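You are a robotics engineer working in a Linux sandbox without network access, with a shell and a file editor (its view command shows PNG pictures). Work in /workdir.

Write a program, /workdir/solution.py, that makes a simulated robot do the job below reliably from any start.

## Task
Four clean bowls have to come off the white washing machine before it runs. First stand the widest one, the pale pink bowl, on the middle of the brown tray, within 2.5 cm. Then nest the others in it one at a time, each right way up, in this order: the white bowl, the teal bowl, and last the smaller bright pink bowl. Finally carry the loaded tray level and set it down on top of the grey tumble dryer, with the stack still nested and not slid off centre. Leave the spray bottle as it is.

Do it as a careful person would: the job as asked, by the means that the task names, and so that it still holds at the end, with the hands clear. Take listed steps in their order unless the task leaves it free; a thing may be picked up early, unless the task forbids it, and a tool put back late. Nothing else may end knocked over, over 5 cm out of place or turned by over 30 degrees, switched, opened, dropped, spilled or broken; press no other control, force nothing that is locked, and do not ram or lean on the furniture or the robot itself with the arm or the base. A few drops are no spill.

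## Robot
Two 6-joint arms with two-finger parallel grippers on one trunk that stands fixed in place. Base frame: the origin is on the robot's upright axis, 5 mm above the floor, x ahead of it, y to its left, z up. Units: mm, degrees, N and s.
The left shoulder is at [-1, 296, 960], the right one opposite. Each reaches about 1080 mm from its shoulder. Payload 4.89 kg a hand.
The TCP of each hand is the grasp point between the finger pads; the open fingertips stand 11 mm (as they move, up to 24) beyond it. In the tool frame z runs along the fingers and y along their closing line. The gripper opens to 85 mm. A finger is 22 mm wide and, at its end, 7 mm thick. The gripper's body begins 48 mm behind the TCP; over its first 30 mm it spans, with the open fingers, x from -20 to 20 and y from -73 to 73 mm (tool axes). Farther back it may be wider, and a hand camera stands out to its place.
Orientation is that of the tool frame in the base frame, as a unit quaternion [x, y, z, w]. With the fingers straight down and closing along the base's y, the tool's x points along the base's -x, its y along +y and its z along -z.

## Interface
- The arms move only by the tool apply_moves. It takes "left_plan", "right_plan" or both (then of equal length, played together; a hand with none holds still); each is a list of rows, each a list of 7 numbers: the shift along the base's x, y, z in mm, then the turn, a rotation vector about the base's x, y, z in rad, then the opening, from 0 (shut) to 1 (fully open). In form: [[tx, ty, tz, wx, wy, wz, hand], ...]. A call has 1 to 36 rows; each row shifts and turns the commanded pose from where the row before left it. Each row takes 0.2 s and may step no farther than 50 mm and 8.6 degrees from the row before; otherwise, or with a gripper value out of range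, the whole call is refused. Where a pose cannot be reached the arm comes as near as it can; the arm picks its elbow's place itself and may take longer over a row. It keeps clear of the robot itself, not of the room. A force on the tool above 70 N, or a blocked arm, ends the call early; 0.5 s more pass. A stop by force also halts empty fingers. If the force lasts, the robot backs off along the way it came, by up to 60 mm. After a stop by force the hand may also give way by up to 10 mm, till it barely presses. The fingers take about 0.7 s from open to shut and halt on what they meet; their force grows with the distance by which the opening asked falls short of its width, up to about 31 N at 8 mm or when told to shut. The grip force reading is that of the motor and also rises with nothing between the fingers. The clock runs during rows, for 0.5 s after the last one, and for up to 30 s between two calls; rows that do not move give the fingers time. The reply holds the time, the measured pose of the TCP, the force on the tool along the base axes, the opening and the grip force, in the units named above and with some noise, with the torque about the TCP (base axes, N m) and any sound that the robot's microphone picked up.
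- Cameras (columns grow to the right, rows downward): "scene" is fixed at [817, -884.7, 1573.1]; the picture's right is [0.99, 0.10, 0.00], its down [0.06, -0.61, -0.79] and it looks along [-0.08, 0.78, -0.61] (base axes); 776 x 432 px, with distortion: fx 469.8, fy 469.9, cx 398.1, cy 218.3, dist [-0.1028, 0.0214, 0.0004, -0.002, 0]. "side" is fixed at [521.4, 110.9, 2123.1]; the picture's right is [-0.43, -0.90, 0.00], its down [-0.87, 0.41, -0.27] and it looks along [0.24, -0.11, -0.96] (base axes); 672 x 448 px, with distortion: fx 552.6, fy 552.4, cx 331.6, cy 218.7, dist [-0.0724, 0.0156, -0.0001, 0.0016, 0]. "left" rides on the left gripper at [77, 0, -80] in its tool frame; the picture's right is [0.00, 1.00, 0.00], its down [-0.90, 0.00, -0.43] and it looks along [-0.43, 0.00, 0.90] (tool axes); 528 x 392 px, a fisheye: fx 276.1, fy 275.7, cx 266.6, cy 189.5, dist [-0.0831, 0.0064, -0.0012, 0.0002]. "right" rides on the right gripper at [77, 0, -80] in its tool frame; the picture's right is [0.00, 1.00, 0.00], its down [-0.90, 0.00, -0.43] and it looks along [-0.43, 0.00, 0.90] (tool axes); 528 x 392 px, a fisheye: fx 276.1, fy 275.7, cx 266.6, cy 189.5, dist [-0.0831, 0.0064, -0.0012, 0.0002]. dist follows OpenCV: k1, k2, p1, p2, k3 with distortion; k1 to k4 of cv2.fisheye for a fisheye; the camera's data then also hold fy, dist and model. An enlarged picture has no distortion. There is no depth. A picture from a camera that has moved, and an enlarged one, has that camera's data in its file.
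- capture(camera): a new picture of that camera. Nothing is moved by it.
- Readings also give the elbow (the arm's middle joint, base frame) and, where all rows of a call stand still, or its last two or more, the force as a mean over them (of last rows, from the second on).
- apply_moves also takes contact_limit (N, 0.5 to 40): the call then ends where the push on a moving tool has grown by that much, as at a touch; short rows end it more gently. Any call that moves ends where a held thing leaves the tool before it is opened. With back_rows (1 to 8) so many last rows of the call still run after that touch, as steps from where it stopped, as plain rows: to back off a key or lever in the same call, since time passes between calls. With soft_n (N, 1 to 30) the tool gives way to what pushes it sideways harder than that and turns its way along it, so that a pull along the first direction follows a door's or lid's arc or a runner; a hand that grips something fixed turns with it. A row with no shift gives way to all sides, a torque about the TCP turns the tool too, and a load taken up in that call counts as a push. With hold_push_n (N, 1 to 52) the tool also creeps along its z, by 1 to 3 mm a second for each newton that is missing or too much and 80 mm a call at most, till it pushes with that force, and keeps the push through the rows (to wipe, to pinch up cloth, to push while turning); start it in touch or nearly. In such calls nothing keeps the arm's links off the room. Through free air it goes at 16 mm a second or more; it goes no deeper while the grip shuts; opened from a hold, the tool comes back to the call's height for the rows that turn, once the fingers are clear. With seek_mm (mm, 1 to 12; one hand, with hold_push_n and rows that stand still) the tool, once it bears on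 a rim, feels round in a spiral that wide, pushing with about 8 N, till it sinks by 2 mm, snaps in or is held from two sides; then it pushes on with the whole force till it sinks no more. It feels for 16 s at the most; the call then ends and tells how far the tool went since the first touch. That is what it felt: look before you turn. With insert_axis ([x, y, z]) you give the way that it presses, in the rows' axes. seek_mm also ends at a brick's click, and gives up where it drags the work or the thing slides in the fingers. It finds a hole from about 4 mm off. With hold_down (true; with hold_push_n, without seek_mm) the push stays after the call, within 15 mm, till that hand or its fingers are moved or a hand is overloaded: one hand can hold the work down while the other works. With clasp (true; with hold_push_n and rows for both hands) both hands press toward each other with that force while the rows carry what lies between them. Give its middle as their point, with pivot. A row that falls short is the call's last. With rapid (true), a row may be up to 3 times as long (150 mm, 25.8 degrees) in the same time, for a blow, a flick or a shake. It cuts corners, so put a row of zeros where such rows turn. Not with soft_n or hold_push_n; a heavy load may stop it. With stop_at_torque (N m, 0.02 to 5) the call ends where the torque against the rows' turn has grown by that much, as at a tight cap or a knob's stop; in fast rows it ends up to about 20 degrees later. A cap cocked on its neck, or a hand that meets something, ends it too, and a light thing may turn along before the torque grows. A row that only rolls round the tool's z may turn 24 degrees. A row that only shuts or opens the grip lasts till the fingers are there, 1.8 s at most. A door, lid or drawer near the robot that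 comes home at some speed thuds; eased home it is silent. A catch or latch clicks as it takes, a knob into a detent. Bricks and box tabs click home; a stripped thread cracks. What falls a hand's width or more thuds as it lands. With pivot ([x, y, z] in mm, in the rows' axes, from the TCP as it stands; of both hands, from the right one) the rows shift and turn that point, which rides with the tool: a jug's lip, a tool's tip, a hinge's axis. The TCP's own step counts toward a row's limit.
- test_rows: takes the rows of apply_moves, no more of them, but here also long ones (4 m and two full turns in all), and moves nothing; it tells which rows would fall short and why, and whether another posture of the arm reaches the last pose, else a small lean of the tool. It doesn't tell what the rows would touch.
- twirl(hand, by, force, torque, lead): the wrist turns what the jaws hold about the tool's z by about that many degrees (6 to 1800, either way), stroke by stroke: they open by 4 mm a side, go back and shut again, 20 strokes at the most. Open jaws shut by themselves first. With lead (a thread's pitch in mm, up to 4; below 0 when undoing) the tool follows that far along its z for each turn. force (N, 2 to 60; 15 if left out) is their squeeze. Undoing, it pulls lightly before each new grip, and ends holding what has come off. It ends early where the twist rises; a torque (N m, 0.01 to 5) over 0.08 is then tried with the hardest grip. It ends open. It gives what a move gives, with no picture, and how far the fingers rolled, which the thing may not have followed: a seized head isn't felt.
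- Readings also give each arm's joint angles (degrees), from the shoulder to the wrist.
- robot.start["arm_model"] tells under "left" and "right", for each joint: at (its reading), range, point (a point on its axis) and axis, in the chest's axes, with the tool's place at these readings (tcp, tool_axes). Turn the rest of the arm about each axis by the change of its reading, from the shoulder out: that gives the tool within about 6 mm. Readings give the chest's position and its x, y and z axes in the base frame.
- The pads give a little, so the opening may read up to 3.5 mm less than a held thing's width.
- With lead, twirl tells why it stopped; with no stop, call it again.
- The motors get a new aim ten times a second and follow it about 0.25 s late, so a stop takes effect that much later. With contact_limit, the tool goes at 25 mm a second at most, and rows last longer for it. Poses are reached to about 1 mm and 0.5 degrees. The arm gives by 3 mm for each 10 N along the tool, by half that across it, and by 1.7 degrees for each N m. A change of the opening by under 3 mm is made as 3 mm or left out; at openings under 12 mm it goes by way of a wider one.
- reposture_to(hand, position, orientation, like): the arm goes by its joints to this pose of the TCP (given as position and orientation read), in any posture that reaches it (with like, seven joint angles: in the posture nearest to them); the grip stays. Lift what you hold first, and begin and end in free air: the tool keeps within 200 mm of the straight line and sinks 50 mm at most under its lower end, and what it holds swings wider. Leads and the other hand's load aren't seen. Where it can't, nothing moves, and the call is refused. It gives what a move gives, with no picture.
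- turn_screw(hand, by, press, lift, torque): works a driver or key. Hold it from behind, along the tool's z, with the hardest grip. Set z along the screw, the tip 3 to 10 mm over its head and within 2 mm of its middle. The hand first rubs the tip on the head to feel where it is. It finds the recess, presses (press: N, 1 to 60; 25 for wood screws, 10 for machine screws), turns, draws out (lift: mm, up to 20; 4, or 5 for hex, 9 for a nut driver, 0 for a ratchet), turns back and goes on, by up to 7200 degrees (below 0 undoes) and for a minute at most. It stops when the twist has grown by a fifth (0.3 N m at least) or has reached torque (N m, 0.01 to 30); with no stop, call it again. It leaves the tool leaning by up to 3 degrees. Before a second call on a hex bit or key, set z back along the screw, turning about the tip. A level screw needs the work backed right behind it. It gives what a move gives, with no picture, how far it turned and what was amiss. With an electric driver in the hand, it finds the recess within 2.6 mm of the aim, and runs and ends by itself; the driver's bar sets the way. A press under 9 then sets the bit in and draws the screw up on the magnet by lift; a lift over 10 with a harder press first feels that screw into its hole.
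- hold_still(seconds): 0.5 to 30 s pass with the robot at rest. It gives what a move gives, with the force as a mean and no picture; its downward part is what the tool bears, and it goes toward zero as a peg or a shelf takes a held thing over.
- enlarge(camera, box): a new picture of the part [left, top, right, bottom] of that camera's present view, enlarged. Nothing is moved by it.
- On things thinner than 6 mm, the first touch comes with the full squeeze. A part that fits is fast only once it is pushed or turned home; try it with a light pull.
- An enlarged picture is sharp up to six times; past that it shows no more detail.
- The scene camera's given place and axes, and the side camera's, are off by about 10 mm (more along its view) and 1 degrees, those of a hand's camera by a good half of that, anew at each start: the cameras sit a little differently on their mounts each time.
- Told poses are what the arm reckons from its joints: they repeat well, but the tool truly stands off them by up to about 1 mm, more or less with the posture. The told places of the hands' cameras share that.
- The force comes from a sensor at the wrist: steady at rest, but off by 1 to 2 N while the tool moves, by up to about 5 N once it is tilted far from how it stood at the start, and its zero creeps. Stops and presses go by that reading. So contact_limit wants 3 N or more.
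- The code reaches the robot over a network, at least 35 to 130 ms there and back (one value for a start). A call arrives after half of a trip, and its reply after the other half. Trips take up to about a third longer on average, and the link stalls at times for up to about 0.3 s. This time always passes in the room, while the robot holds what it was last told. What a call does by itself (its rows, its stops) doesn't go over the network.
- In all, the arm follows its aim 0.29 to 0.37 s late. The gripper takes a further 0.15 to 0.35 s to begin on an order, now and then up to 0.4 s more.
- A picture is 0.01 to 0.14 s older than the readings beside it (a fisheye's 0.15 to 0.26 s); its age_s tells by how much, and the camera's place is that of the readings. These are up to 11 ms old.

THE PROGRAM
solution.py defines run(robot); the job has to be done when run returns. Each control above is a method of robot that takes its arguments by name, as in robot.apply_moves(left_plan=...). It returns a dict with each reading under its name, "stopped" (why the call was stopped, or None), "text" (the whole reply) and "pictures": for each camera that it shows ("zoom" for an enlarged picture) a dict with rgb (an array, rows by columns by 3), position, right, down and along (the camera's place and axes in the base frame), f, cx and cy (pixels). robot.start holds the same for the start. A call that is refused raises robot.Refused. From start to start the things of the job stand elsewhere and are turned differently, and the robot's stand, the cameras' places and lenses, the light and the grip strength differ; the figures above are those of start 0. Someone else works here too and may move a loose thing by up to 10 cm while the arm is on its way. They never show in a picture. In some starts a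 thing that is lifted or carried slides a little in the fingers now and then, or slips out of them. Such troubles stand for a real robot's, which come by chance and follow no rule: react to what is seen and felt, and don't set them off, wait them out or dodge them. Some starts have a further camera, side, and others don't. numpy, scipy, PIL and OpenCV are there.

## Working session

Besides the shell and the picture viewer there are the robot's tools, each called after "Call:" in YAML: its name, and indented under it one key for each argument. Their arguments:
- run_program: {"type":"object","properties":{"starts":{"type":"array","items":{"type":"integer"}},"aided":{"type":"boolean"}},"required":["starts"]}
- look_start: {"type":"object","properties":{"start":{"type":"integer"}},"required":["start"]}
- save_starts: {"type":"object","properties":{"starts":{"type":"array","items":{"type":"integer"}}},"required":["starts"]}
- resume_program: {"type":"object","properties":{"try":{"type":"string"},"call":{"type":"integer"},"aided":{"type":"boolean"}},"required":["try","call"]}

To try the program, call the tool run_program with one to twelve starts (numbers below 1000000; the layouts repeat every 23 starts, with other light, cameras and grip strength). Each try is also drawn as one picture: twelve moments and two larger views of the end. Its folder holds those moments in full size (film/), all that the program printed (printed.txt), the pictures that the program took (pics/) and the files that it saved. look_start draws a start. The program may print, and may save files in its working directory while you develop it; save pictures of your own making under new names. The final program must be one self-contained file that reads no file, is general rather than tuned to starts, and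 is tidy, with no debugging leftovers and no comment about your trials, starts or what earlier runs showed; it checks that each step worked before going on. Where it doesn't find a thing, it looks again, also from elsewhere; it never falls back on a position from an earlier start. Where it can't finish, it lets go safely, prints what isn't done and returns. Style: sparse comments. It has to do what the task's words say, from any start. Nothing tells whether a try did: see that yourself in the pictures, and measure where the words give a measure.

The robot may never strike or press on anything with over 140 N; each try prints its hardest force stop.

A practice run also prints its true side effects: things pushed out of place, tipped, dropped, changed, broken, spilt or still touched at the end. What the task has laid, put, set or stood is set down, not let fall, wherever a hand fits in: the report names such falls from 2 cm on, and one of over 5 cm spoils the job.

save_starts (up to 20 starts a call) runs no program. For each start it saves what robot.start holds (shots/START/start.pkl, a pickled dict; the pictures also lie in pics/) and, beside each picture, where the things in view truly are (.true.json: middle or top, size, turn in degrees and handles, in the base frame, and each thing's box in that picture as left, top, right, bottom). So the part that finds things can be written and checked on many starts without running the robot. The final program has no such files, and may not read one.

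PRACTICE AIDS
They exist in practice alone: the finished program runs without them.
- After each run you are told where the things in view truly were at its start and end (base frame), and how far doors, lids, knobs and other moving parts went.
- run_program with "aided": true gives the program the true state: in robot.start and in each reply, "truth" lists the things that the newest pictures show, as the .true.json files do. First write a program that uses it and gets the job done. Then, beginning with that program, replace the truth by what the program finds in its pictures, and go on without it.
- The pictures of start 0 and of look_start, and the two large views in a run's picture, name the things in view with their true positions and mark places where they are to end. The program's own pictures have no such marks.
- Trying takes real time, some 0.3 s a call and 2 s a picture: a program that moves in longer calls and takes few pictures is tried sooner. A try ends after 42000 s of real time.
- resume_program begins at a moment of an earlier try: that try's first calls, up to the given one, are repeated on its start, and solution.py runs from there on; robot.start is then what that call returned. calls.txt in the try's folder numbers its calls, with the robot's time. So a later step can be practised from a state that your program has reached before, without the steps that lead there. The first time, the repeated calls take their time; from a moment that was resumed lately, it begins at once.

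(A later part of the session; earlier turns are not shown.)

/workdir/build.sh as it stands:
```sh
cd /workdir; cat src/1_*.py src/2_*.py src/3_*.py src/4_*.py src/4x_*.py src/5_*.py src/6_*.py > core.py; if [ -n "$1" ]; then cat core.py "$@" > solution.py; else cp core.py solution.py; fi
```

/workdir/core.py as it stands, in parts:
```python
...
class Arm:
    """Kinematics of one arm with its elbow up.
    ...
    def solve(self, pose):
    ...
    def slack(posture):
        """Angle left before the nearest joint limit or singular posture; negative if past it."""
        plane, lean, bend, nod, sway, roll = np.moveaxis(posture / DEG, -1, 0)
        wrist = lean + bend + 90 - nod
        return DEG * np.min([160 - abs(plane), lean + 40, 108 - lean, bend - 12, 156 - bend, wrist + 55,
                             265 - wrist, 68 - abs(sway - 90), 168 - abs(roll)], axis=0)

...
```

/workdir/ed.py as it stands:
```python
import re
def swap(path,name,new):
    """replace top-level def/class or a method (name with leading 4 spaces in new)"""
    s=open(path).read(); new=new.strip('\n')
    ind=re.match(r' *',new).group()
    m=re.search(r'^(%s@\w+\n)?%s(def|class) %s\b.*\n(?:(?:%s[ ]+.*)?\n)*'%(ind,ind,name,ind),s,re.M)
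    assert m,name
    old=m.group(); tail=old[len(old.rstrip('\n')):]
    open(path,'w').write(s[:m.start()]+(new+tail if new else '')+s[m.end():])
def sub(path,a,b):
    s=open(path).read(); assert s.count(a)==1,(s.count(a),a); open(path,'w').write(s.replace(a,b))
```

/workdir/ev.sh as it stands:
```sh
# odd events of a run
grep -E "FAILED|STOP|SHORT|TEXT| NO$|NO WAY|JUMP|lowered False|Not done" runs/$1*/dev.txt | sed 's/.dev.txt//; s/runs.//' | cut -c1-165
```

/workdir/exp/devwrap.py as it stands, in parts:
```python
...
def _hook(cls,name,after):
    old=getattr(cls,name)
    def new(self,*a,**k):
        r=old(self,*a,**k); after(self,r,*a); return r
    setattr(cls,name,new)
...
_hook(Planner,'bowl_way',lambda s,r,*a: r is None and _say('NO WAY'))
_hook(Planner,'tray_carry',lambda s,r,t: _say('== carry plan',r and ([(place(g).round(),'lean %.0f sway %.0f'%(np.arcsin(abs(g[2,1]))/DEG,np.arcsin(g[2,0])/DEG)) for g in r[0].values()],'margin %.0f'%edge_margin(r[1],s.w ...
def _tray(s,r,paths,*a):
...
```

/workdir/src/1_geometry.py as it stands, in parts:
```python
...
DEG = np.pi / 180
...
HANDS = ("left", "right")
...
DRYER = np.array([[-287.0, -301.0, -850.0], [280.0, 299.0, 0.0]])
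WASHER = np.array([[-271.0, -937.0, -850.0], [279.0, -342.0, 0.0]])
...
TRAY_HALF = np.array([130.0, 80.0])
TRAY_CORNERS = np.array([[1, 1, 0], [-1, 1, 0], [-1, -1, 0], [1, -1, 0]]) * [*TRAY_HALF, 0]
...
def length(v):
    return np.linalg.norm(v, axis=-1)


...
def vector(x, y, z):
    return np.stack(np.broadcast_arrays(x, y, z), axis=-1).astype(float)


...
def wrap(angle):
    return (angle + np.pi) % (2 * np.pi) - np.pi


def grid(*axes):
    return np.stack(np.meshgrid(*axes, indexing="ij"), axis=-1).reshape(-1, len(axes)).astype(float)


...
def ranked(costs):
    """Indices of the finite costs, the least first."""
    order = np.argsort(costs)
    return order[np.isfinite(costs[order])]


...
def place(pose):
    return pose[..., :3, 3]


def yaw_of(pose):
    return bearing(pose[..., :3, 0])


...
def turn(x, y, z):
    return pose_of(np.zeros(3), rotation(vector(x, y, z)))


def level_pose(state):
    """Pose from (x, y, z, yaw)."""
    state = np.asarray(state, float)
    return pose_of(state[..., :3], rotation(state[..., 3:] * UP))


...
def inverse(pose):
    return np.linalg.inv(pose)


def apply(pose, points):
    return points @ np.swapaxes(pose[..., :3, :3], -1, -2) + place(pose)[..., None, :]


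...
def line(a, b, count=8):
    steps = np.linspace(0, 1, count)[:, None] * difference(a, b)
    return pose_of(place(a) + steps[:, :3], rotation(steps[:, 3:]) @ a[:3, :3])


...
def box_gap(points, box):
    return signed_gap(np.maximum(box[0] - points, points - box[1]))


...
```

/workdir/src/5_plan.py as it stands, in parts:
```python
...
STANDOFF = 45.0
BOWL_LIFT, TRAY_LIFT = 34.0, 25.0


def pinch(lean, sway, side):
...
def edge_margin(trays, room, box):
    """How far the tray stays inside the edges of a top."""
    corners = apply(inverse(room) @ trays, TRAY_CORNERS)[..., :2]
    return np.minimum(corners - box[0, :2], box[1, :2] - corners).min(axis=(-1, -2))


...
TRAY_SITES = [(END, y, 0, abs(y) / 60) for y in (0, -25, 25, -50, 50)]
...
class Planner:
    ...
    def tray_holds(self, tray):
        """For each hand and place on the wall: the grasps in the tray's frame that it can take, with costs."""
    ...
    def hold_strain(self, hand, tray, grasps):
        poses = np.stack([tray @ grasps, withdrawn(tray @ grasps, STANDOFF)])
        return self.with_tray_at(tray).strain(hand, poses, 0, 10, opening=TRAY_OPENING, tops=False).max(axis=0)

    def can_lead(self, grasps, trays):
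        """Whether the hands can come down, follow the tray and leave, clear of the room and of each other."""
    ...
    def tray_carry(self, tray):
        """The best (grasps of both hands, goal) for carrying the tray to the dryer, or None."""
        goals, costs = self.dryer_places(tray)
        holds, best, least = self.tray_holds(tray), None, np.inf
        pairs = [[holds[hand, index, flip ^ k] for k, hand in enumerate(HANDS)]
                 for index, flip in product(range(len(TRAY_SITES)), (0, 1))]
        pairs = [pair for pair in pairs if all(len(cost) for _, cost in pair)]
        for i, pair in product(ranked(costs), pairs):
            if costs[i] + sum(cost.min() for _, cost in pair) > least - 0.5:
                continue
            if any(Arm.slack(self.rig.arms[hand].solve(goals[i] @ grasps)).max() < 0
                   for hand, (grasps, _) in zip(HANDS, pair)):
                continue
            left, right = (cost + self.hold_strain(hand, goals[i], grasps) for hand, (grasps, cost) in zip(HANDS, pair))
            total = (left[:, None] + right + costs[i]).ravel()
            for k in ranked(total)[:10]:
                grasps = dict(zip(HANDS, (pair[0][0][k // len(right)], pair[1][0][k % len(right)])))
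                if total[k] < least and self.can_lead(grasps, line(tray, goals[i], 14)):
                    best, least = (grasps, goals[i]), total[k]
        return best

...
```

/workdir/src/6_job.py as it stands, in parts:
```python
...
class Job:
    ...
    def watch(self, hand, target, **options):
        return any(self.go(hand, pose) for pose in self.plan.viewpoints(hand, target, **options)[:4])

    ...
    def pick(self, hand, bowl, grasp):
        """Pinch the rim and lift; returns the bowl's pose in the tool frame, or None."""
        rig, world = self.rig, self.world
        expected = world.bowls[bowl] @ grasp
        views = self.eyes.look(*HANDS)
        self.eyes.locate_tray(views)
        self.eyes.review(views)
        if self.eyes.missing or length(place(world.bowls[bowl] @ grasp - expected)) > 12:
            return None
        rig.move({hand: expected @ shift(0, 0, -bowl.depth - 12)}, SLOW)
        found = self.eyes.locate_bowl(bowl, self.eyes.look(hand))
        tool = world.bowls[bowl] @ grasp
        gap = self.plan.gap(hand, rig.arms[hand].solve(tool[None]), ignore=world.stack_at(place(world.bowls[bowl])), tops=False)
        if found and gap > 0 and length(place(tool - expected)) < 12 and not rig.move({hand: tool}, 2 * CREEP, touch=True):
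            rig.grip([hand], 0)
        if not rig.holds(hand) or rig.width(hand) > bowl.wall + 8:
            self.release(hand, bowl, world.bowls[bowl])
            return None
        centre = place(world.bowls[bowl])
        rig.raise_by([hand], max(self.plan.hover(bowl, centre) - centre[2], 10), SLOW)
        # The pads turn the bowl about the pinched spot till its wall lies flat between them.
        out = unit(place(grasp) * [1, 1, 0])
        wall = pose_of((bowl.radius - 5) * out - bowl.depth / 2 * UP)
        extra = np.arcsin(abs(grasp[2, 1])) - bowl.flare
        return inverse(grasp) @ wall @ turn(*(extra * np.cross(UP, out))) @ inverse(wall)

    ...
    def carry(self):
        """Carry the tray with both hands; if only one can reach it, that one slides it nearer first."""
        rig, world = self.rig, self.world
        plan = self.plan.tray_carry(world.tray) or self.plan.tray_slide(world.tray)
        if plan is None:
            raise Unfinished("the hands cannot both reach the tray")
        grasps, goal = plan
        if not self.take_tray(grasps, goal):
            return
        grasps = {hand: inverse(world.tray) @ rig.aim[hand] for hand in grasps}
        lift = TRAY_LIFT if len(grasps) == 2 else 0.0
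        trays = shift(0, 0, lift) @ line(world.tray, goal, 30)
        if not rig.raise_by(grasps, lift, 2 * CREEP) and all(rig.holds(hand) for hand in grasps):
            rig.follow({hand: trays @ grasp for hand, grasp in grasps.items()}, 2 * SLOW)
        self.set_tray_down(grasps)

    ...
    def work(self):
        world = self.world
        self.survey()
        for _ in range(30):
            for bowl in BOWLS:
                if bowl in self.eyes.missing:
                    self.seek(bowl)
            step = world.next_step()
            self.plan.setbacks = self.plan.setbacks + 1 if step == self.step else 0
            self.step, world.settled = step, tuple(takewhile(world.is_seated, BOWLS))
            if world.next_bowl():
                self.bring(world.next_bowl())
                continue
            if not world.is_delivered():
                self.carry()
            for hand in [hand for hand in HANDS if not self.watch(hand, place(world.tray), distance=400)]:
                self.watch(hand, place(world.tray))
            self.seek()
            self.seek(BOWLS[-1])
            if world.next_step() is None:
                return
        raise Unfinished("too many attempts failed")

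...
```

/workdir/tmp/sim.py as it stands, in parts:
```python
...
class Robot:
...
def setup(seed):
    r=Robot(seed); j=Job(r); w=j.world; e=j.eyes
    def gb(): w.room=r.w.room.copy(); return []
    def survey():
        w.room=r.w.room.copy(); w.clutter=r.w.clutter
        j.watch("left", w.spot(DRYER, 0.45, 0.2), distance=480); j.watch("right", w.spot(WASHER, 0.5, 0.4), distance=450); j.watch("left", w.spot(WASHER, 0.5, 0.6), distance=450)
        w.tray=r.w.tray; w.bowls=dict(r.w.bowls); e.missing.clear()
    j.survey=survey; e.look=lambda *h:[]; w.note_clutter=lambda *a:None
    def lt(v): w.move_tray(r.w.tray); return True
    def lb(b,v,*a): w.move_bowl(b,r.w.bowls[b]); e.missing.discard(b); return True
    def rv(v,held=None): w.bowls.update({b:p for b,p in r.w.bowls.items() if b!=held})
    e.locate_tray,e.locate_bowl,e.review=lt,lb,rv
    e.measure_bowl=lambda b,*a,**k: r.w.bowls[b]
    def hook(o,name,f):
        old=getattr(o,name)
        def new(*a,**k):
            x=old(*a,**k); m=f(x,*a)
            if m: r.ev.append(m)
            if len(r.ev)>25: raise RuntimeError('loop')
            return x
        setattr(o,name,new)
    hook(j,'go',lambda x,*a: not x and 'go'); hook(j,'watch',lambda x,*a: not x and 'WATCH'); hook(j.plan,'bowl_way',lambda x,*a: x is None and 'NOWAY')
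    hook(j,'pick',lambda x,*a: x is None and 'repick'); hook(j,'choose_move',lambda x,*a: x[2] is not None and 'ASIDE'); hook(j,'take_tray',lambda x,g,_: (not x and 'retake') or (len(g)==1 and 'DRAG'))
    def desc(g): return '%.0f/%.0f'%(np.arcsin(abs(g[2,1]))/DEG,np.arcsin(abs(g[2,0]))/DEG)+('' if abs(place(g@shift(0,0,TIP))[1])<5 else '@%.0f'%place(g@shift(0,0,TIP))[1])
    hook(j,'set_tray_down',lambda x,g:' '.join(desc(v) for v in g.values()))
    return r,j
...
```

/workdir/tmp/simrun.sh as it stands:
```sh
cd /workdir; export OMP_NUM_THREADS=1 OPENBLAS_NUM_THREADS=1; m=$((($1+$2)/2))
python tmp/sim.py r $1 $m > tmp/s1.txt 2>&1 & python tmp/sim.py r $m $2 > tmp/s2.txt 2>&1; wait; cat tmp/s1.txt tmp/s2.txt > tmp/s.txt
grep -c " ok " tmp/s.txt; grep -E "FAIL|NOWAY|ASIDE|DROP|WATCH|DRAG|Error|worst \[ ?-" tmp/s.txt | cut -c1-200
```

```bash
cd /workdir && cp -r src old/src_c && python - <<'EOF'
from ed import *
swap('src/5_plan.py','tray_carry','''
    def tray_carry(self, tray, margins):
        """The best (grasps of both hands, goal) for carrying the tray to the dryer, or None."""
        goals, costs = self.dryer_places(tray, margins)
        holds, best, least = self.tray_holds(tray), None, np.inf
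        pairs = [[holds[hand, index, flip ^ k] for k, hand in enumerate(HANDS)]
                 for index, flip in product(range(len(TRAY_SITES)), (0, 1))]
        pairs = [pair for pair in pairs if all(len(cost) for _, cost in pair)]
        for i, pair in product(ranked(costs), pairs):
            if costs[i] + sum(cost.min() for _, cost in pair) > least - 0.5:
                continue
            if any(Arm.slack(self.rig.arms[hand].solve(goals[i] @ grasps)).max() < 0
                   for hand, (grasps, _) in zip(HANDS, pair)):
                continue
            left, right = (cost + self.hold_strain(hand, goals[i], grasps) for hand, (grasps, cost) in zip(HANDS, pair))
            total = (left[:, None] + right + costs[i]).ravel()
            for k in ranked(total)[:10]:
                grasps = dict(zip(HANDS, (pair[0][0][k // len(right)], pair[1][0][k % len(right)])))
                if total[k] < least and self.can_lead(grasps, line(tray, goals[i], 14)):
                    best, least = (grasps, goals[i]), total[k]
        return best
''')
swap('src/5_plan.py','dryer_places','''
    def dryer_places(self, tray, margins):
        """Poses for the tray on the dryer, with costs that favour little turning and room to the edges."""
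        world = self.world
        yaws = np.r_[yaw_of(tray) - yaw_of(world.room), np.arange(0, 360, 15) * DEG]
        front, side, yaw = grid(margins, margins, yaws[abs(wrap(yaws - yaws[0])) < 125 * DEG]).T
        inset = vector(front, side, 0) - apply(turn(0, 0, yaw), TRAY_CORNERS).min(axis=1)
        poses = world.room @ level_pose(np.c_[(DRYER[0] + inset) * [1, 1, 0], yaw])
        cost = abs(wrap(yaw - yaws[0])) + length(place(poses - tray)) / 400
        cost += 35 / np.maximum(np.minimum(front, side), 4) - (np.minimum(front, 0) + np.minimum(side, 0)) / 40
        cost[inset[:, :2].min(axis=1) < 55] = np.inf
        for point in apply(world.room, np.pad(world.clutter, ((0, 0), (0, 1)))):
            cost[box_gap(apply(inverse(poses), point[None])[:, 0, :2], [-TRAY_HALF, TRAY_HALF]) < 55] = np.inf
        return poses, cost
''')
swap('src/5_plan.py','tray_slide','''
    def tray_slide(self, tray, goals):
        """(grasp of one hand, goal) for the first of the goals that a hand can slide the tray to, or None."""
        holds = self.tray_holds(tray)
        for goal in goals:
            options = [(cost, {hand: grasp}) for (hand, *_), (grasps, costs) in holds.items()
                       for grasp, cost in zip(grasps, costs + self.hold_strain(hand, goal, grasps)) if cost < np.inf]
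            for _, grasps in sorted(options, key=lambda option: option[0])[:10]:
                if self.can_lead(grasps, line(tray, goal)):
                    return grasps, goal
        return None

    def tray_move(self):
        """The next (grasps, goal) for the tray, or None.

        It takes both hands to keep it level. Where their common reach begins after its place on the
        washer, or ends at the dryer's edge, one hand slides it over that short stretch.
        """
        tray, room = self.world.tray, self.world.room
        if place(inverse(room) @ tray)[1] > DRYER[0, 1]:
            goals, costs = self.dryer_places(tray, MARGINS)
            return self.tray_carry(tray, MARGINS) or self.tray_slide(tray, goals[ranked(costs)])
        yaws = yaw_of(tray) - yaw_of(room) + np.arange(-40, 41, 20) * DEG
        goals = room @ level_pose(grid(WASHER[0, 0] + [95, 135], WASHER[1, 1] - [145, 200, 260], [0], yaws))
        travel = length(apply(goals - tray, TRAY_CORNERS)).max(axis=1)
        goals = goals[ranked(np.where(edge_margin(goals, room, WASHER) > -20, travel, np.inf))]
        carry = partial(self.tray_carry, margins=MARGINS + OVERHANGS)
        return carry(tray) or self.tray_slide(tray, filter(carry, goals))
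''')
sub('src/5_plan.py','BOWL_LIFT, TRAY_LIFT = 34.0, 25.0\n','''BOWL_LIFT, TRAY_LIFT = 34.0, 25.0
MARGINS, OVERHANGS = (12, 28, 50, 85, 130), (-15, -35, -60)  # from the tray to the dryer's edges
''')
sub('src/6_job.py','''        """Carry the tray with both hands; if only one can reach it, that one slides it nearer first."""
        rig, world = self.rig, self.world
        plan = self.plan.tray_carry(world.tray) or self.plan.tray_slide(world.tray)
''','''        rig, world = self.rig, self.world
        plan = self.plan.tray_move()
''')
sub('exp/devwrap.py',"_hook(Planner,'tray_carry',lambda s,r,t:","_hook(Planner,'tray_move',lambda s,r:")
sub('tmp/sim.py',"' '.join(desc(v) for v in g.values()))","' '.join(desc(v) for v in g.values())+' m%.0f'%edge_margin(r.w.tray,r.w.room,DRYER))")
EOF
sh build.sh; export OMP_NUM_THREADS=1 OPENBLAS_NUM_THREADS=1; python tmp/sim.py 51 266 289 38 0 > tmp/a0.txt & python tmp/sim.py 19 65 42 > tmp/a1.txt; wait; cat tmp/a0.txt tmp/a1.txt
```

```text
51 ok S51/L5 n 86 rows 821 worst [22.  8. -2.] margin 85 0/15@79 24/40@-77 m-60,DRAG,8/0 m85 11s
266 ok S266/L13 n 78 rows 741 worst [48. 10. 11.] margin 12 0/0@50 24/40@-50 m12 6s
289 ok S289/L13 n 79 rows 744 worst [49. 10.  6.] margin 12 0/0@50 24/40@-50 m12 6s
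38 ok S38/L15 n 76 rows 735 worst [39.  7. 11.] margin 12 0/0@78 8/44@-78 m12 7s
0 ok S0/L0 n 71 rows 672 worst [52. 11. 15.] margin 50 8/0 8/15 m50 3s
19 ok S19/L19 n 77 rows 734 worst [25. 10.  2.] margin 12 0/15@79 24/50@-77 m12 14s
65 ok S65/L19 n 76 rows 728 worst [25. 10.  2.] margin 12 0/15@79 24/50@-77 m12 12s
42 ok S42/L19 n 76 rows 714 worst [29. 10.  2.] margin 12 0/15@79 24/50@-77 m12,go,go,go,go,WATCH 45s
```

```bash
cd /workdir && python - <<'EOF'
from ed import *
sub('src/5_plan.py','goals, costs = self.dryer_places(tray, MARGINS)\n            return','goals, costs = self.dryer_places(tray, MARGINS[:2])\n            return')
sub('src/6_job.py','for hand in [hand for hand in HANDS if not self.watch(','for hand in [hand for hand in HANDS[::-1] if not self.watch(')
EOF
sh build.sh; time sh tmp/simrun.sh 15000 15034
```

```text
34
15011 ok S51/L5 n 86 rows 803 worst [22.  8. -2.] margin 28 0/15@79 24/40@-77 m-60,moved tray,DRAG,8/0 m28 7s
15022 ok S130/L15 n 85 rows 757 worst [43.  7. 12.] margin 85 moved tray,DRAG,8/0 m-329,0/45@-50 0/0@50 m85 6s
15028 ok S51/L5 n 97 rows 901 worst [22.  8.  4.] margin 28 moved tray,DRAG,8/0 m-434,0/15@78 24/40@-77 m-60,DRAG,8/0 m28 16s
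real	3m2.692s
user	5m39.199s
sys	0m1.027s
```

```bash
cd /workdir; sh build.sh exp/devwrap.py
```

```text
(no output)
```

Call:
run_program:
  starts: [51,266,293,281,176,42]
  aided: true

```text
start 51: the program ran to its end; ended at 311 s after 192 calls; force stops 0; side effects: none; picture: runs/023_start51/film.png
truly, at the start (base frame, mm): manicure bowl middle [649.0, 755.0, 869.0], turned 89.0 degrees; stone tray middle [551.0, 539.0, 851.0], turned -36.0 degrees; rinse bowl middle [897.0, 685.0, 866.0], turned 63.0 degrees; mixing bowl middle [716.0, 380.0, 866.0], turned 55.0 degrees; mixing bowl middle [867.0, 508.0, 866.0], turned -56.0 degrees; tumble dryer top top [200.0, 1024.0, 840.0], turned -38.0 degrees; washing machine soap drawer middle [440.0, 595.0, 760.0], slid to 0.0 (shut 0.0, open 200.0)
truly, at the end (base frame, mm): manicure bowl middle [195.0, 793.0, 872.0], turned 86.0 degrees; stone tray middle [201.0, 793.0, 851.0], turned -38.0 degrees; rinse bowl middle [198.0, 795.0, 877.0], turned 62.0 degrees; mixing bowl middle [198.0, 795.0, 896.0], turned 52.0 degrees; mixing bowl middle [198.0, 795.0, 913.0], turned -57.0 degrees; tumble dryer top top [200.0, 1024.0, 840.0], turned -38.0 degrees; washing machine program dial middle [524.0, 411.0, 767.0], turned to -0.0 degrees (shut 0.0, open 315.0); hand towel middle [568.0, 945.0, 1305.0], its own corners [[451.0, 956.0, 1293.0], [458.0, 951.0, 1299.0], [447.0, 937.0, 1304.0], [460.0, 962.0, 1310.0]], 28% lying open; hand towel middle [372.0, 1100.0, 1305.0], its own corners [[255.0, 1112.0, 1293.0], [262.0, 1106.0, 1299.0], [252.0, 1092.0, 1304.0], [264.0, 1118.0, 1310.0]], 28% lying open; washing machine soap drawer middle [440.0, 595.0, 760.0], slid to 0.0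 (shut 0.0, open 200.0)
truly, parts that move: washing machine soap drawer slides from 0 (shut) to 200 (open) mm: 0 at the start, 0 to 0 on the way, 0 at the end; glass cleaner spray trigger turns from 0 (shut) to 20 (open) degrees: -0 at the start, -0 to -0 on the way, -0 at the end; washing machine program dial turns from 0 (shut) to 315 (open) degrees: -0 at the start, -0 to -0 on the way, -0 at the end; washing machine power button slides from 0 (shut) to 2 (open) mm: -0 at the start, -0 to -0 on the way, -0 at the end; washing machine start button slides from 0 (shut) to 2 (open) mm: -0 at the start, -0 to -0 on the way, -0 at the end; tumble dryer start button slides from 0 (shut) to 2 (open) mm: -0 at the start, -0 to -0 on the way, -0 at the end; tumble dryer power button slides from 0 (shut) to 2 (open) mm: -0 at the start, -0 to -0 on the way, -0 at the end; washing machine door turns from 0 (shut) to 130 (open) degrees: 0 at the start, 0 to 0 on the way, 0 at the end
END [(-6, 0, 21, 0), (-3, 2, 26, 0), (-3, 2, 45, 0), (-3, 2, 62, 0)] cpu 59

start 266: the program ran to its end; ended at 289 s after 176 calls; force stops 0; side effects: none; picture: runs/023_start266/film.png
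truly, at the start (base frame, mm): manicure bowl middle [769.0, 658.0, 870.0], turned 0.0 degrees; stone tray middle [622.0, 427.0, 852.0], turned 43.0 degrees; rinse bowl middle [963.0, 521.0, 867.0], turned -161.0 degrees; mixing bowl middle [768.0, 227.0, 867.0], turned 119.0 degrees; mixing bowl middle [905.0, 320.0, 867.0], turned 63.0 degrees; tumble dryer top top [359.0, 965.0, 841.0], turned -47.0 degrees; washing machine soap drawer middle [531.0, 504.0, 761.0], slid to 0.0 (shut 0.0, open 200.0); tumble dryer start button middle [319.0, 579.0, 752.0], slid to -0.0 (shut 0.0, open 2.0)
truly, at the end (base frame, mm): manicure bowl middle [396.0, 710.0, 873.0], turned -1.0 degrees; stone tray middle [397.0, 712.0, 852.0], turned 44.0 degrees; rinse bowl middle [403.0, 711.0, 878.0], turned -171.0 degrees; mixing bowl middle [403.0, 711.0, 896.0], turned 120.0 degrees; mixing bowl middle [403.0, 711.0, 913.0], turned 65.0 degrees; tumble dryer top top [359.0, 965.0, 841.0], turned -47.0 degrees; washing machine soap drawer middle [531.0, 504.0, 761.0], slid to 0.0 (shut 0.0, open 200.0); washing machine program dial middle [587.0, 309.0, 768.0], turned to -0.0 degrees (shut 0.0, open 315.0); tumble dryer start button middle [319.0, 579.0, 752.0], slid to -0.0 (shut 0.0, open 2.0); hand towel middle [710.0, 831.0, 1306.0], its own corners [[596.0, 860.0, 1294.0], [603.0, 853.0, 1300.0], [590.0, 841.0, 1305.0], [606.0, 865.0, 1311.0]], 28% lying open; washing machine power button middle [699.0, 201.0, 752.0], slid to -0.0 (shut 0.0, open 2.0); hand towel middle [540.0, 1014.0, 1306.0], its own corners [[426.0, 1043.0, 1294.0], [433.0, 1036.0, 1300.0], [420.0, 1024.0, 1305.0], [436.0, 1048.0, 1311.0]], 28% lying open
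truly, parts that move: washing machine soap drawer slides from 0 (shut) to 200 (open) mm: 0 at the start, 0 to 0 on the way, 0 at the end; tumble dryer start button slides from 0 (shut) to 2 (open) mm: -0 at the start, -0 to -0 on the way, -0 at the end; washing machine program dial turns from 0 (shut) to 315 (open) degrees: -0 at the start, -0 to -0 on the way, -0 at the end; washing machine power button slides from 0 (shut) to 2 (open) mm: -0 at the start, -0 to -0 on the way, -0 at the end; washing machine start button slides from 0 (shut) to 2 (open) mm: -0 at the start, -0 to -0 on the way, -0 at the end; tumble dryer power button slides from 0 (shut) to 2 (open) mm: -0 at the start, -0 to -0 on the way, -0 at the end; washing machine door turns from 0 (shut) to 130 (open) degrees: 0 at the start, 0 to 0 on the way, 0 at the end; tumble dryer program dial turns from 0 (shut) to 315 (open) degrees: -0 at the start, -0 to -0 on the way, -0 at the end
END [(-1, -2, 21, 0), (6, -1, 26, 0), (6, -1, 44, 0), (6, -1, 61, 0)] cpu 59

start 293: the program ran to its end; ended at 288 s after 180 calls; force stops 0; side effects: none; picture: runs/023_start293/film.png
truly, at the start (base frame, mm): manicure bowl middle [904.0, -63.0, 877.0], turned 67.0 degrees; stone tray middle [689.0, -11.0, 860.0], turned 92.0 degrees; rinse bowl middle [1042.0, -241.0, 875.0], turned 81.0 degrees; mixing bowl middle [700.0, -327.0, 875.0], turned -163.0 degrees; mixing bowl middle [868.0, -363.0, 875.0], turned -44.0 degrees; tumble dryer top top [877.0, 480.0, 849.0], turned -89.0 degrees; washing machine program dial middle [611.0, -160.0, 776.0], turned to -0.0 degrees (shut 0.0, open 315.0)
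truly, at the end (base frame, mm): manicure bowl middle [733.0, 357.0, 881.0], turned 66.0 degrees; stone tray middle [737.0, 357.0, 860.0], turned 92.0 degrees; rinse bowl middle [737.0, 359.0, 886.0], turned 82.0 degrees; mixing bowl middle [737.0, 359.0, 904.0], turned -166.0 degrees; mixing bowl middle [737.0, 359.0, 923.0], turned -45.0 degrees; tumble dryer top top [877.0, 480.0, 849.0], turned -89.0 degrees; tumble dryer power button middle [589.0, 324.0, 760.0], slid to -0.0 (shut 0.0, open 2.0); tumble dryer start button middle [591.0, 219.0, 760.0], slid to -0.0 (shut 0.0, open 2.0); tumble dryer program dial middle [578.0, 479.0, 776.0], turned to -0.0 degrees (shut 0.0, open 315.0); washing machine soap drawer middle [699.0, 22.0, 769.0], slid to 0.0 (shut 0.0, open 200.0); hand towel middle [1045.0, 396.0, 1313.0], its own corners [[980.0, 494.0, 1302.0], [980.0, 484.0, 1308.0], [962.0, 484.0, 1312.0], [990.0, 491.0, 1319.0]], 28% lying open; tumble dryer water tank middle [657.0, 664.0, 768.0], slid to 0.0 (shut 0.0, open 200.0)
truly, parts that move: washing machine program dial turns from 0 (shut) to 315 (open) degrees: -0 at the start, -0 to -0 on the way, -0 at the end; washing machine power button slides from 0 (shut) to 2 (open) mm: -0 at the start, -0 to -0 on the way, -0 at the end; washing machine start button slides from 0 (shut) to 2 (open) mm: -0 at the start, -0 to -0 on the way, -0 at the end; washing machine soap drawer slides from 0 (shut) to 200 (open) mm: 0 at the start, 0 to 0 on the way, 0 at the end; tumble dryer start button slides from 0 (shut) to 2 (open) mm: -0 at the start, -0 to -0 on the way, -0 at the end; tumble dryer power button slides from 0 (shut) to 2 (open) mm: -0 at the start, -0 to -0 on the way, -0 at the end; tumble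 dryer program dial turns from 0 (shut) to 315 (open) degrees: -0 at the start, -0 to -0 on the way, -0 at the end; washing machine door turns from 0 (shut) to 130 (open) degrees: 0 at the start, 0 to 0 on the way, 0 at the end
END [(-4, 0, 21, 0), (0, 2, 26, 0), (0, 2, 44, 0), (0, 2, 63, 1)] cpu 55

start 281: the program ran to its end; ended at 281 s after 166 calls; force stops 0; side effects: none; picture: runs/023_start281/film.png
truly, at the start (base frame, mm): manicure bowl middle [755.0, -649.0, 884.0], turned -1.0 degrees; stone tray middle [539.0, -551.0, 866.0], turned -126.0 degrees; rinse bowl middle [685.0, -897.0, 881.0], turned -27.0 degrees; mixing bowl middle [380.0, -716.0, 881.0], turned -35.0 degrees; mixing bowl middle [508.0, -867.0, 881.0], turned -146.0 degrees; tumble dryer top top [1024.0, -200.0, 855.0], turned -128.0 degrees; washing machine program dial middle [411.0, -524.0, 782.0], turned to -0.0 degrees (shut 0.0, open 315.0); washing machine soap drawer middle [594.0, -440.0, 775.0], slid to 0.0 (shut 0.0, open 200.0); washing machine power button middle [321.0, -651.0, 766.0], slid to -0.0 (shut 0.0, open 2.0)
truly, at the end (base frame, mm): manicure bowl middle [886.0, -193.0, 888.0], turned -1.0 degrees; stone tray middle [884.0, -198.0, 866.0], turned -126.0 degrees; rinse bowl middle [886.0, -199.0, 892.0], turned -24.0 degrees; mixing bowl middle [886.0, -199.0, 911.0], turned -35.0 degrees; mixing bowl middle [887.0, -199.0, 929.0], turned -144.0 degrees; tumble dryer top top [1024.0, -200.0, 855.0], turned -128.0 degrees; tumble dryer program dial middle [793.0, -10.0, 782.0], turned to -0.0 degrees (shut 0.0, open 315.0); tumble dryer power button middle [703.0, -137.0, 766.0], slid to -0.0 (shut 0.0, open 2.0); tumble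 dryer water tank middle [971.0, 82.0, 774.0], slid to 0.0 (shut 0.0, open 200.0); tumble dryer start button middle [637.0, -219.0, 766.0], slid to -0.0 (shut 0.0, open 2.0); glass cleaner spray trigger middle [1189.0, -177.0, 1081.0], turned to -0.0 degrees (shut 0.0, open 20.0); hand towel middle [1100.0, -372.0, 1320.0], its own corners [[1112.0, -255.0, 1308.0], [1106.0, -263.0, 1314.0], [1092.0, -252.0, 1319.0], [1118.0, -264.0, 1325.0]], 28% lying open; glass cleaner spray middle [1167.0, -206.0, 990.0], turned -128.0 degrees
truly, parts that move: washing machine program dial turns from 0 (shut) to 315 (open) degrees: -0 at the start, -0 to -0 on the way, -0 at the end; washing machine soap drawer slides from 0 (shut) to 200 (open) mm: 0 at the start, 0 to 0 on the way, 0 at the end; washing machine power button slides from 0 (shut) to 2 (open) mm: -0 at the start, -0 to -0 on the way, -0 at the end; tumble dryer start button slides from 0 (shut) to 2 (open) mm: -0 at the start, -0 to -0 on the way, -0 at the end; washing machine start button slides from 0 (shut) to 2 (open) mm: -0 at the start, -0 to -0 on the way, -0 at the end; tumble dryer power button slides from 0 (shut) to 2 (open) mm: -0 at the start, -0 to -0 on the way, -0 at the end; tumble dryer program dial turns from 0 (shut) to 315 (open) degrees: -0 at the start, -0 to -0 on the way, -0 at the end; tumble dryer water tank slides from 0 (shut) to 200 (open) mm: 0 at the start, 0 to 0 on the way, 0 at the end
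END [(2, 5, 22, 0), (2, -1, 26, 0), (2, -1, 45, 1), (3, -1, 63, 1)] cpu 50

start 176: the program ran to its end; ended at 282 s after 167 calls; force stops 0; side effects: none; picture: runs/023_start176/film.png
truly, at the start (base frame, mm): manicure bowl middle [848.0, 641.0, 871.0], turned -23.0 degrees; stone tray middle [618.0, 448.0, 854.0], turned -48.0 degrees; rinse bowl middle [1023.0, 447.0, 868.0], turned -156.0 degrees; mixing bowl middle [783.0, 206.0, 868.0], turned -138.0 degrees; mixing bowl middle [907.0, 278.0, 868.0], turned -138.0 degrees; tumble dryer top top [397.0, 922.0, 843.0], turned -48.0 degrees; tumble dryer start button middle [352.0, 538.0, 753.0], slid to -0.0 (shut 0.0, open 2.0); tumble dryer power button middle [282.0, 616.0, 753.0], slid to -0.0 (shut 0.0, open 2.0); washing machine soap drawer middle [563.0, 459.0, 762.0], slid to 0.0 (shut 0.0, open 200.0); hand towel middle [746.0, 784.0, 1307.0], its own corners [[633.0, 815.0, 1296.0], [640.0, 808.0, 1302.0], [627.0, 796.0, 1306.0], [643.0, 819.0, 1313.0]], 28% lying open
truly, at the end (base frame, mm): manicure bowl middle [354.0, 694.0, 875.0], turned -22.0 degrees; stone tray middle [357.0, 695.0, 854.0], turned -49.0 degrees; rinse bowl middle [358.0, 696.0, 879.0], turned -159.0 degrees; mixing bowl middle [358.0, 696.0, 897.0], turned -140.0 degrees; mixing bowl middle [358.0, 697.0, 913.0], turned -140.0 degrees; tumble dryer top top [397.0, 922.0, 843.0], turned -48.0 degrees; tumble dryer start button middle [352.0, 538.0, 753.0], slid to -0.0 (shut 0.0, open 2.0); washing machine soap drawer middle [563.0, 459.0, 762.0], slid to 0.0 (shut 0.0, open 200.0); glass cleaner spray trigger middle [435.0, 1052.0, 1068.0], turned to -0.0 degrees (shut 0.0, open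 20.0); tumble dryer power button middle [282.0, 616.0, 753.0], slid to -0.0 (shut 0.0, open 2.0); washing machine program dial middle [616.0, 264.0, 769.0], turned to -0.0 degrees (shut 0.0, open 315.0); glass cleaner spray middle [459.0, 1025.0, 978.0], turned -48.0 degrees; tumble dryer program dial middle [172.0, 725.0, 769.0], turned to -0.0 degrees (shut 0.0, open 315.0); hand towel middle [579.0, 969.0, 1307.0], its own corners [[466.0, 1000.0, 1296.0], [472.0, 993.0, 1302.0], [459.0, 981.0, 1306.0], [475.0, 1004.0, 1313.0]], 28% lying open; tumble dryer water tank middle [110.0, 917.0, 761.0], slid to 0.0 (shut 0.0, open 200.0); hand towel middle [411.0, 1154.0, 1307.0], its own corners [[298.0, 1185.0, 1296.0], [304.0, 1178.0, 1302.0], [291.0, 1166.0, 1306.0], [308.0, 1190.0, 1313.0]], 29% lying open
truly, parts that move: tumble dryer start button slides from 0 (shut) to 2 (open) mm: -0 at the start, -0 to -0 on the way, -0 at the end; tumble dryer power button slides from 0 (shut) to 2 (open) mm: -0 at the start, -0 to -0 on the way, -0 at the end; washing machine soap drawer slides from 0 (shut) to 200 (open) mm: 0 at the start, 0 to 0 on the way, 0 at the end; glass cleaner spray trigger turns from 0 (shut) to 20 (open) degrees: -0 at the start, -0 to -0 on the way, -0 at the end; washing machine program dial turns from 0 (shut) to 315 (open) degrees: -0 at the start, -0 to -0 on the way, -0 at the end; washing machine power button slides from 0 (shut) to 2 (open) mm: -0 at the start, -0 to -0 on the way, -0 at the end; washing machine start button slides from 0 (shut) to 2 (open) mm: -0 at the start, -0 to -0 on the way, -0 at the end; washing machine door turns from 0 (shut) to 130 (open) degrees: 0 at the start, 0 to 0 on the way, 0 at the end
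END [(-3, -1, 21, 0), (1, 1, 25, 0), (1, 1, 43, 0), (1, 2, 59, 1)] cpu 53

start 42: the program ran to its end; ended at 342 s after 208 calls; force stops 0; side effects: none; picture: runs/023_start42/film.png
truly, at the start (base frame, mm): manicure bowl middle [705.0, 777.0, 871.0], turned 114.0 degrees; stone tray middle [509.0, 522.0, 854.0], turned -65.0 degrees; rinse bowl middle [783.0, 590.0, 868.0], turned -108.0 degrees; mixing bowl middle [668.0, 333.0, 868.0], turned 90.0 degrees; mixing bowl middle [855.0, 390.0, 868.0], turned -179.0 degrees; tumble dryer top top [252.0, 986.0, 843.0], turned -42.0 degrees; washing machine soap drawer middle [463.0, 542.0, 762.0], slid to 0.0 (shut 0.0, open 200.0)
truly, at the end (base frame, mm): manicure bowl middle [238.0, 754.0, 875.0], turned 141.0 degrees; stone tray middle [239.0, 760.0, 854.0], turned -41.0 degrees; rinse bowl middle [238.0, 759.0, 879.0], turned -81.0 degrees; mixing bowl middle [238.0, 758.0, 898.0], turned 112.0 degrees; mixing bowl middle [238.0, 759.0, 917.0], turned -156.0 degrees; tumble dryer top top [252.0, 986.0, 843.0], turned -42.0 degrees; washing machine soap drawer middle [463.0, 542.0, 762.0], slid to 0.0 (shut 0.0, open 200.0); washing machine program dial middle [536.0, 354.0, 769.0], turned to -0.0 degrees (shut 0.0, open 315.0); hand towel middle [613.0, 884.0, 1307.0], its own corners [[498.0, 903.0, 1296.0], [505.0, 897.0, 1301.0], [493.0, 883.0, 1306.0], [507.0, 908.0, 1313.0]], 28% lying open; hand towel middle [428.0, 1051.0, 1307.0], its own corners [[312.0, 1070.0, 1296.0], [319.0, 1064.0, 1301.0], [307.0, 1051.0, 1306.0], [321.0, 1076.0, 1313.0]], 28% lying open
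truly, parts that move: washing machine soap drawer slides from 0 (shut) to 200 (open) mm: 0 at the start, 0 to 0 on the way, 0 at the end; glass cleaner spray trigger turns from 0 (shut) to 20 (open) degrees: -0 at the start, -0 to -0 on the way, -0 at the end; washing machine program dial turns from 0 (shut) to 315 (open) degrees: -0 at the start, -0 to -0 on the way, -0 at the end; washing machine power button slides from 0 (shut) to 2 (open) mm: -0 at the start, -0 to -0 on the way, -0 at the end; washing machine start button slides from 0 (shut) to 2 (open) mm: -0 at the start, -0 to -0 on the way, -0 at the end; tumble dryer start button slides from 0 (shut) to 2 (open) mm: -0 at the start, -0 to -0 on the way, -0 at the end; washing machine door turns from 0 (shut) to 130 (open) degrees: 0 at the start, 0 to 0 on the way, 0 at the end; tumble dryer program dial turns from 0 (shut) to 315 (open) degrees: -0 at the start, -0 to -0 on the way, -0 at the end
END [(-1, -6, 21, 0), (-1, -1, 25, 0), (-1, -2, 44, 0), (-1, -1, 63, 1)] cpu 62
```

```bash
cd /workdir && sh ev.sh 019 | head -30; grep -E "carry plan|two hands|take_tray|room err" runs/019_start{51,266}/dev.txt | cut -c19-220
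```

```text
grep: runs/019*/dev.txt: No such file or directory
grep: runs/019_start51/dev.txt: No such file or directory
grep: runs/019_start266/dev.txt: No such file or directory
```

```bash
cd /workdir; sh ev.sh 023 | head -30; grep -E "carry plan|two hands|take_tray|room err" runs/023_start{51,42}/dev.txt | cut -c15-200
```

```text
023_start266:[21] JUMP 0 [ 34. -84.   0.] yaw 0.0 hands [368, 471, 112, 471]
023_start266:[23] gone? pale pink bowl [769 658 896] err [-34.3  84.4  -2.4] tilt 0/0.0 q 0.01 0.01 0.01 0.43 seen 0.80 NO
023_start266:[23] pick/review pale pink bowl [774 637 897] err [-29.7  62.5  -1.4] tilt 0/2.1 q 0.06 0.06 0.09 0.59 seen 0.71 NO
023_start266:[28] gone? pale pink bowl [793 597 898] err [-9.8 23.4  0.3] tilt 0/0.0 q 0.07 0.08 0.07 0.69 seen 0.80 NO
023_start281:[64] put/see_held white bowl [ 686 -893  956] err [0.3 4.  8.7] tilt 9/10.2 q 0.36 0.55 0.60 0.11 seen 0.80 NO
023_start281:[84] seek white bowl [ 542 -557  920] err [-0.2 -4.   2.3] tilt 0/0.9 q 0.57 0.85 0.70 0.22 seen 0.79 NO
023_start293:[88] JUMP 2 [ 17. -65.   0.] yaw -3.0 hands [474, 104, 474, 86]
023_start293:[89] pick teal bowl [ 709 -331  901] err [-8.7 62.3  0.9] tilt 0/2.5 q 0.04 0.06 0.04 0.37 seen 0.79 NO
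023_start51:[84] JUMP 2 [ 55. -31.   0.] yaw -1.0 hands [270, 254, 104, 254]
023_start51:[86] gone? teal bowl [724 381 892] err [-50.6  33.6   0.9] tilt 0/0.0 q 0.05 0.08 0.10 0.45 seen 1.84 NO
023_start51:[86] pick/review teal bowl [735 376 890] err [-42.5  29.7  -1. ] tilt 0/6.6 q 0.11 0.21 0.22 0.70 seen 0.79 NO
023_start51:[87] pick/review teal bowl [740 371 896] err [-35.4  22.2   4.3] tilt 0/3.7 q 0.07 0.13 0.13 0.46 seen 1.00 NO
51/dev.txt:[20] room err [ 1.6  0.4 -0.5] -0.3 clutter 31
51/dev.txt:[150] == carry plan ([(array([100., -79.,  29.]), 'lean 0 sway 0'), (array([-117.,   86.,   32.]), 'lean 32 sway -37')], 'margin -60')
51/dev.txt:[156] take_tray tray [550 540 839] err [-0.6  0.9 -0.5] yaw 0.4 q 0.49 0.55 0.66 seen 1.12 ok
51/dev.txt:[160] two hands None [(3.3, [-0.6, 0.5, -1.7]), (9.9, [4.5, 2.7, -2.7])] [[863.0, 889.0], 1]
51/dev.txt:[161] two hands None [(3.3, [-0.4, 3.9, -2.5]), (9.6, [4.8, -1.0, -1.7])] [[861.0, 892.0], 2]
51/dev.txt:[162] two hands stopped in row 16 (right hand): the force on the tool changed by as much as was asked; the commanded pose now lies on the row's line, as far along as the tool 
51/dev.txt:[172] == carry plan ([(array([128.,  -6.,  31.]), 'lean 0 sway -15')], 'margin 28')
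51/dev.txt:[177] take_tray tray [266 731 839] err [ 2.6  2.7 -0.5] yaw 0.2 q 0.54 0.71 0.72 seen 1.08 ok
42/dev.txt:[20] room err [ 2.   2.4 -0.9] -0.0 clutter 53
42/dev.txt:[139] == carry plan ([(array([ 94., -79.,  31.]), 'lean 0 sway 15'), (array([-117.,   80.,   28.]), 'lean 8 sway -44')], 'margin -35')
42/dev.txt:[145] take_tray tray [507 522 842] err [-0.8  0.3 -0.9] yaw 0.1 q 0.60 0.65 0.58 seen 1.04 ok
42/dev.txt:[149] two hands None [(2.8, [-1.3, 1.3, -1.1]), (4.9, [2.4, -3.8, -8.1])] [[865.0, 892.0], 1]
42/dev.txt:[150] two hands None [(3.1, [-0.7, -0.8, -0.7]), (4.5, [1.6, -1.9, -7.1])] [[861.0, 896.0], 3]
42/dev.txt:[151] two hands stopped in row 14 (right hand): the force on the tool changed by as much as was asked; the commanded pose now lies on the row's line, as far along as the tool 
42/dev.txt:[162] == carry plan ([(array([-128.,   -6.,   31.]), 'lean 0 sway 15')], 'margin 28')
42/dev.txt:[167] take_tray tray [265 678 842] err [ 5.5 -6.1 -0.9] yaw 0.5 q 0.52 0.38 0.79 seen 1.00 ok
42/dev.txt:[174] == carry plan ([(array([-128.,   -6.,   31.]), 'lean 0 sway 15')], 'margin 28')
42/dev.txt:[178] take_tray tray [265 677 842] err [ 6.3 -7.4 -0.9] yaw 0.9 q 0.46 0.40 0.78 seen 1.04 ok
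42/dev.txt:[190] == carry plan ([(array([-128.,   -6.,   31.]), 'lean 0 sway 15')], 'margin 28')
42/dev.txt:[194] take_tray tray [266 676 842] err [ 6.5 -7.6 -0.9] yaw 0.6 q 0.46 0.39 0.80 seen 1.04 ok
```

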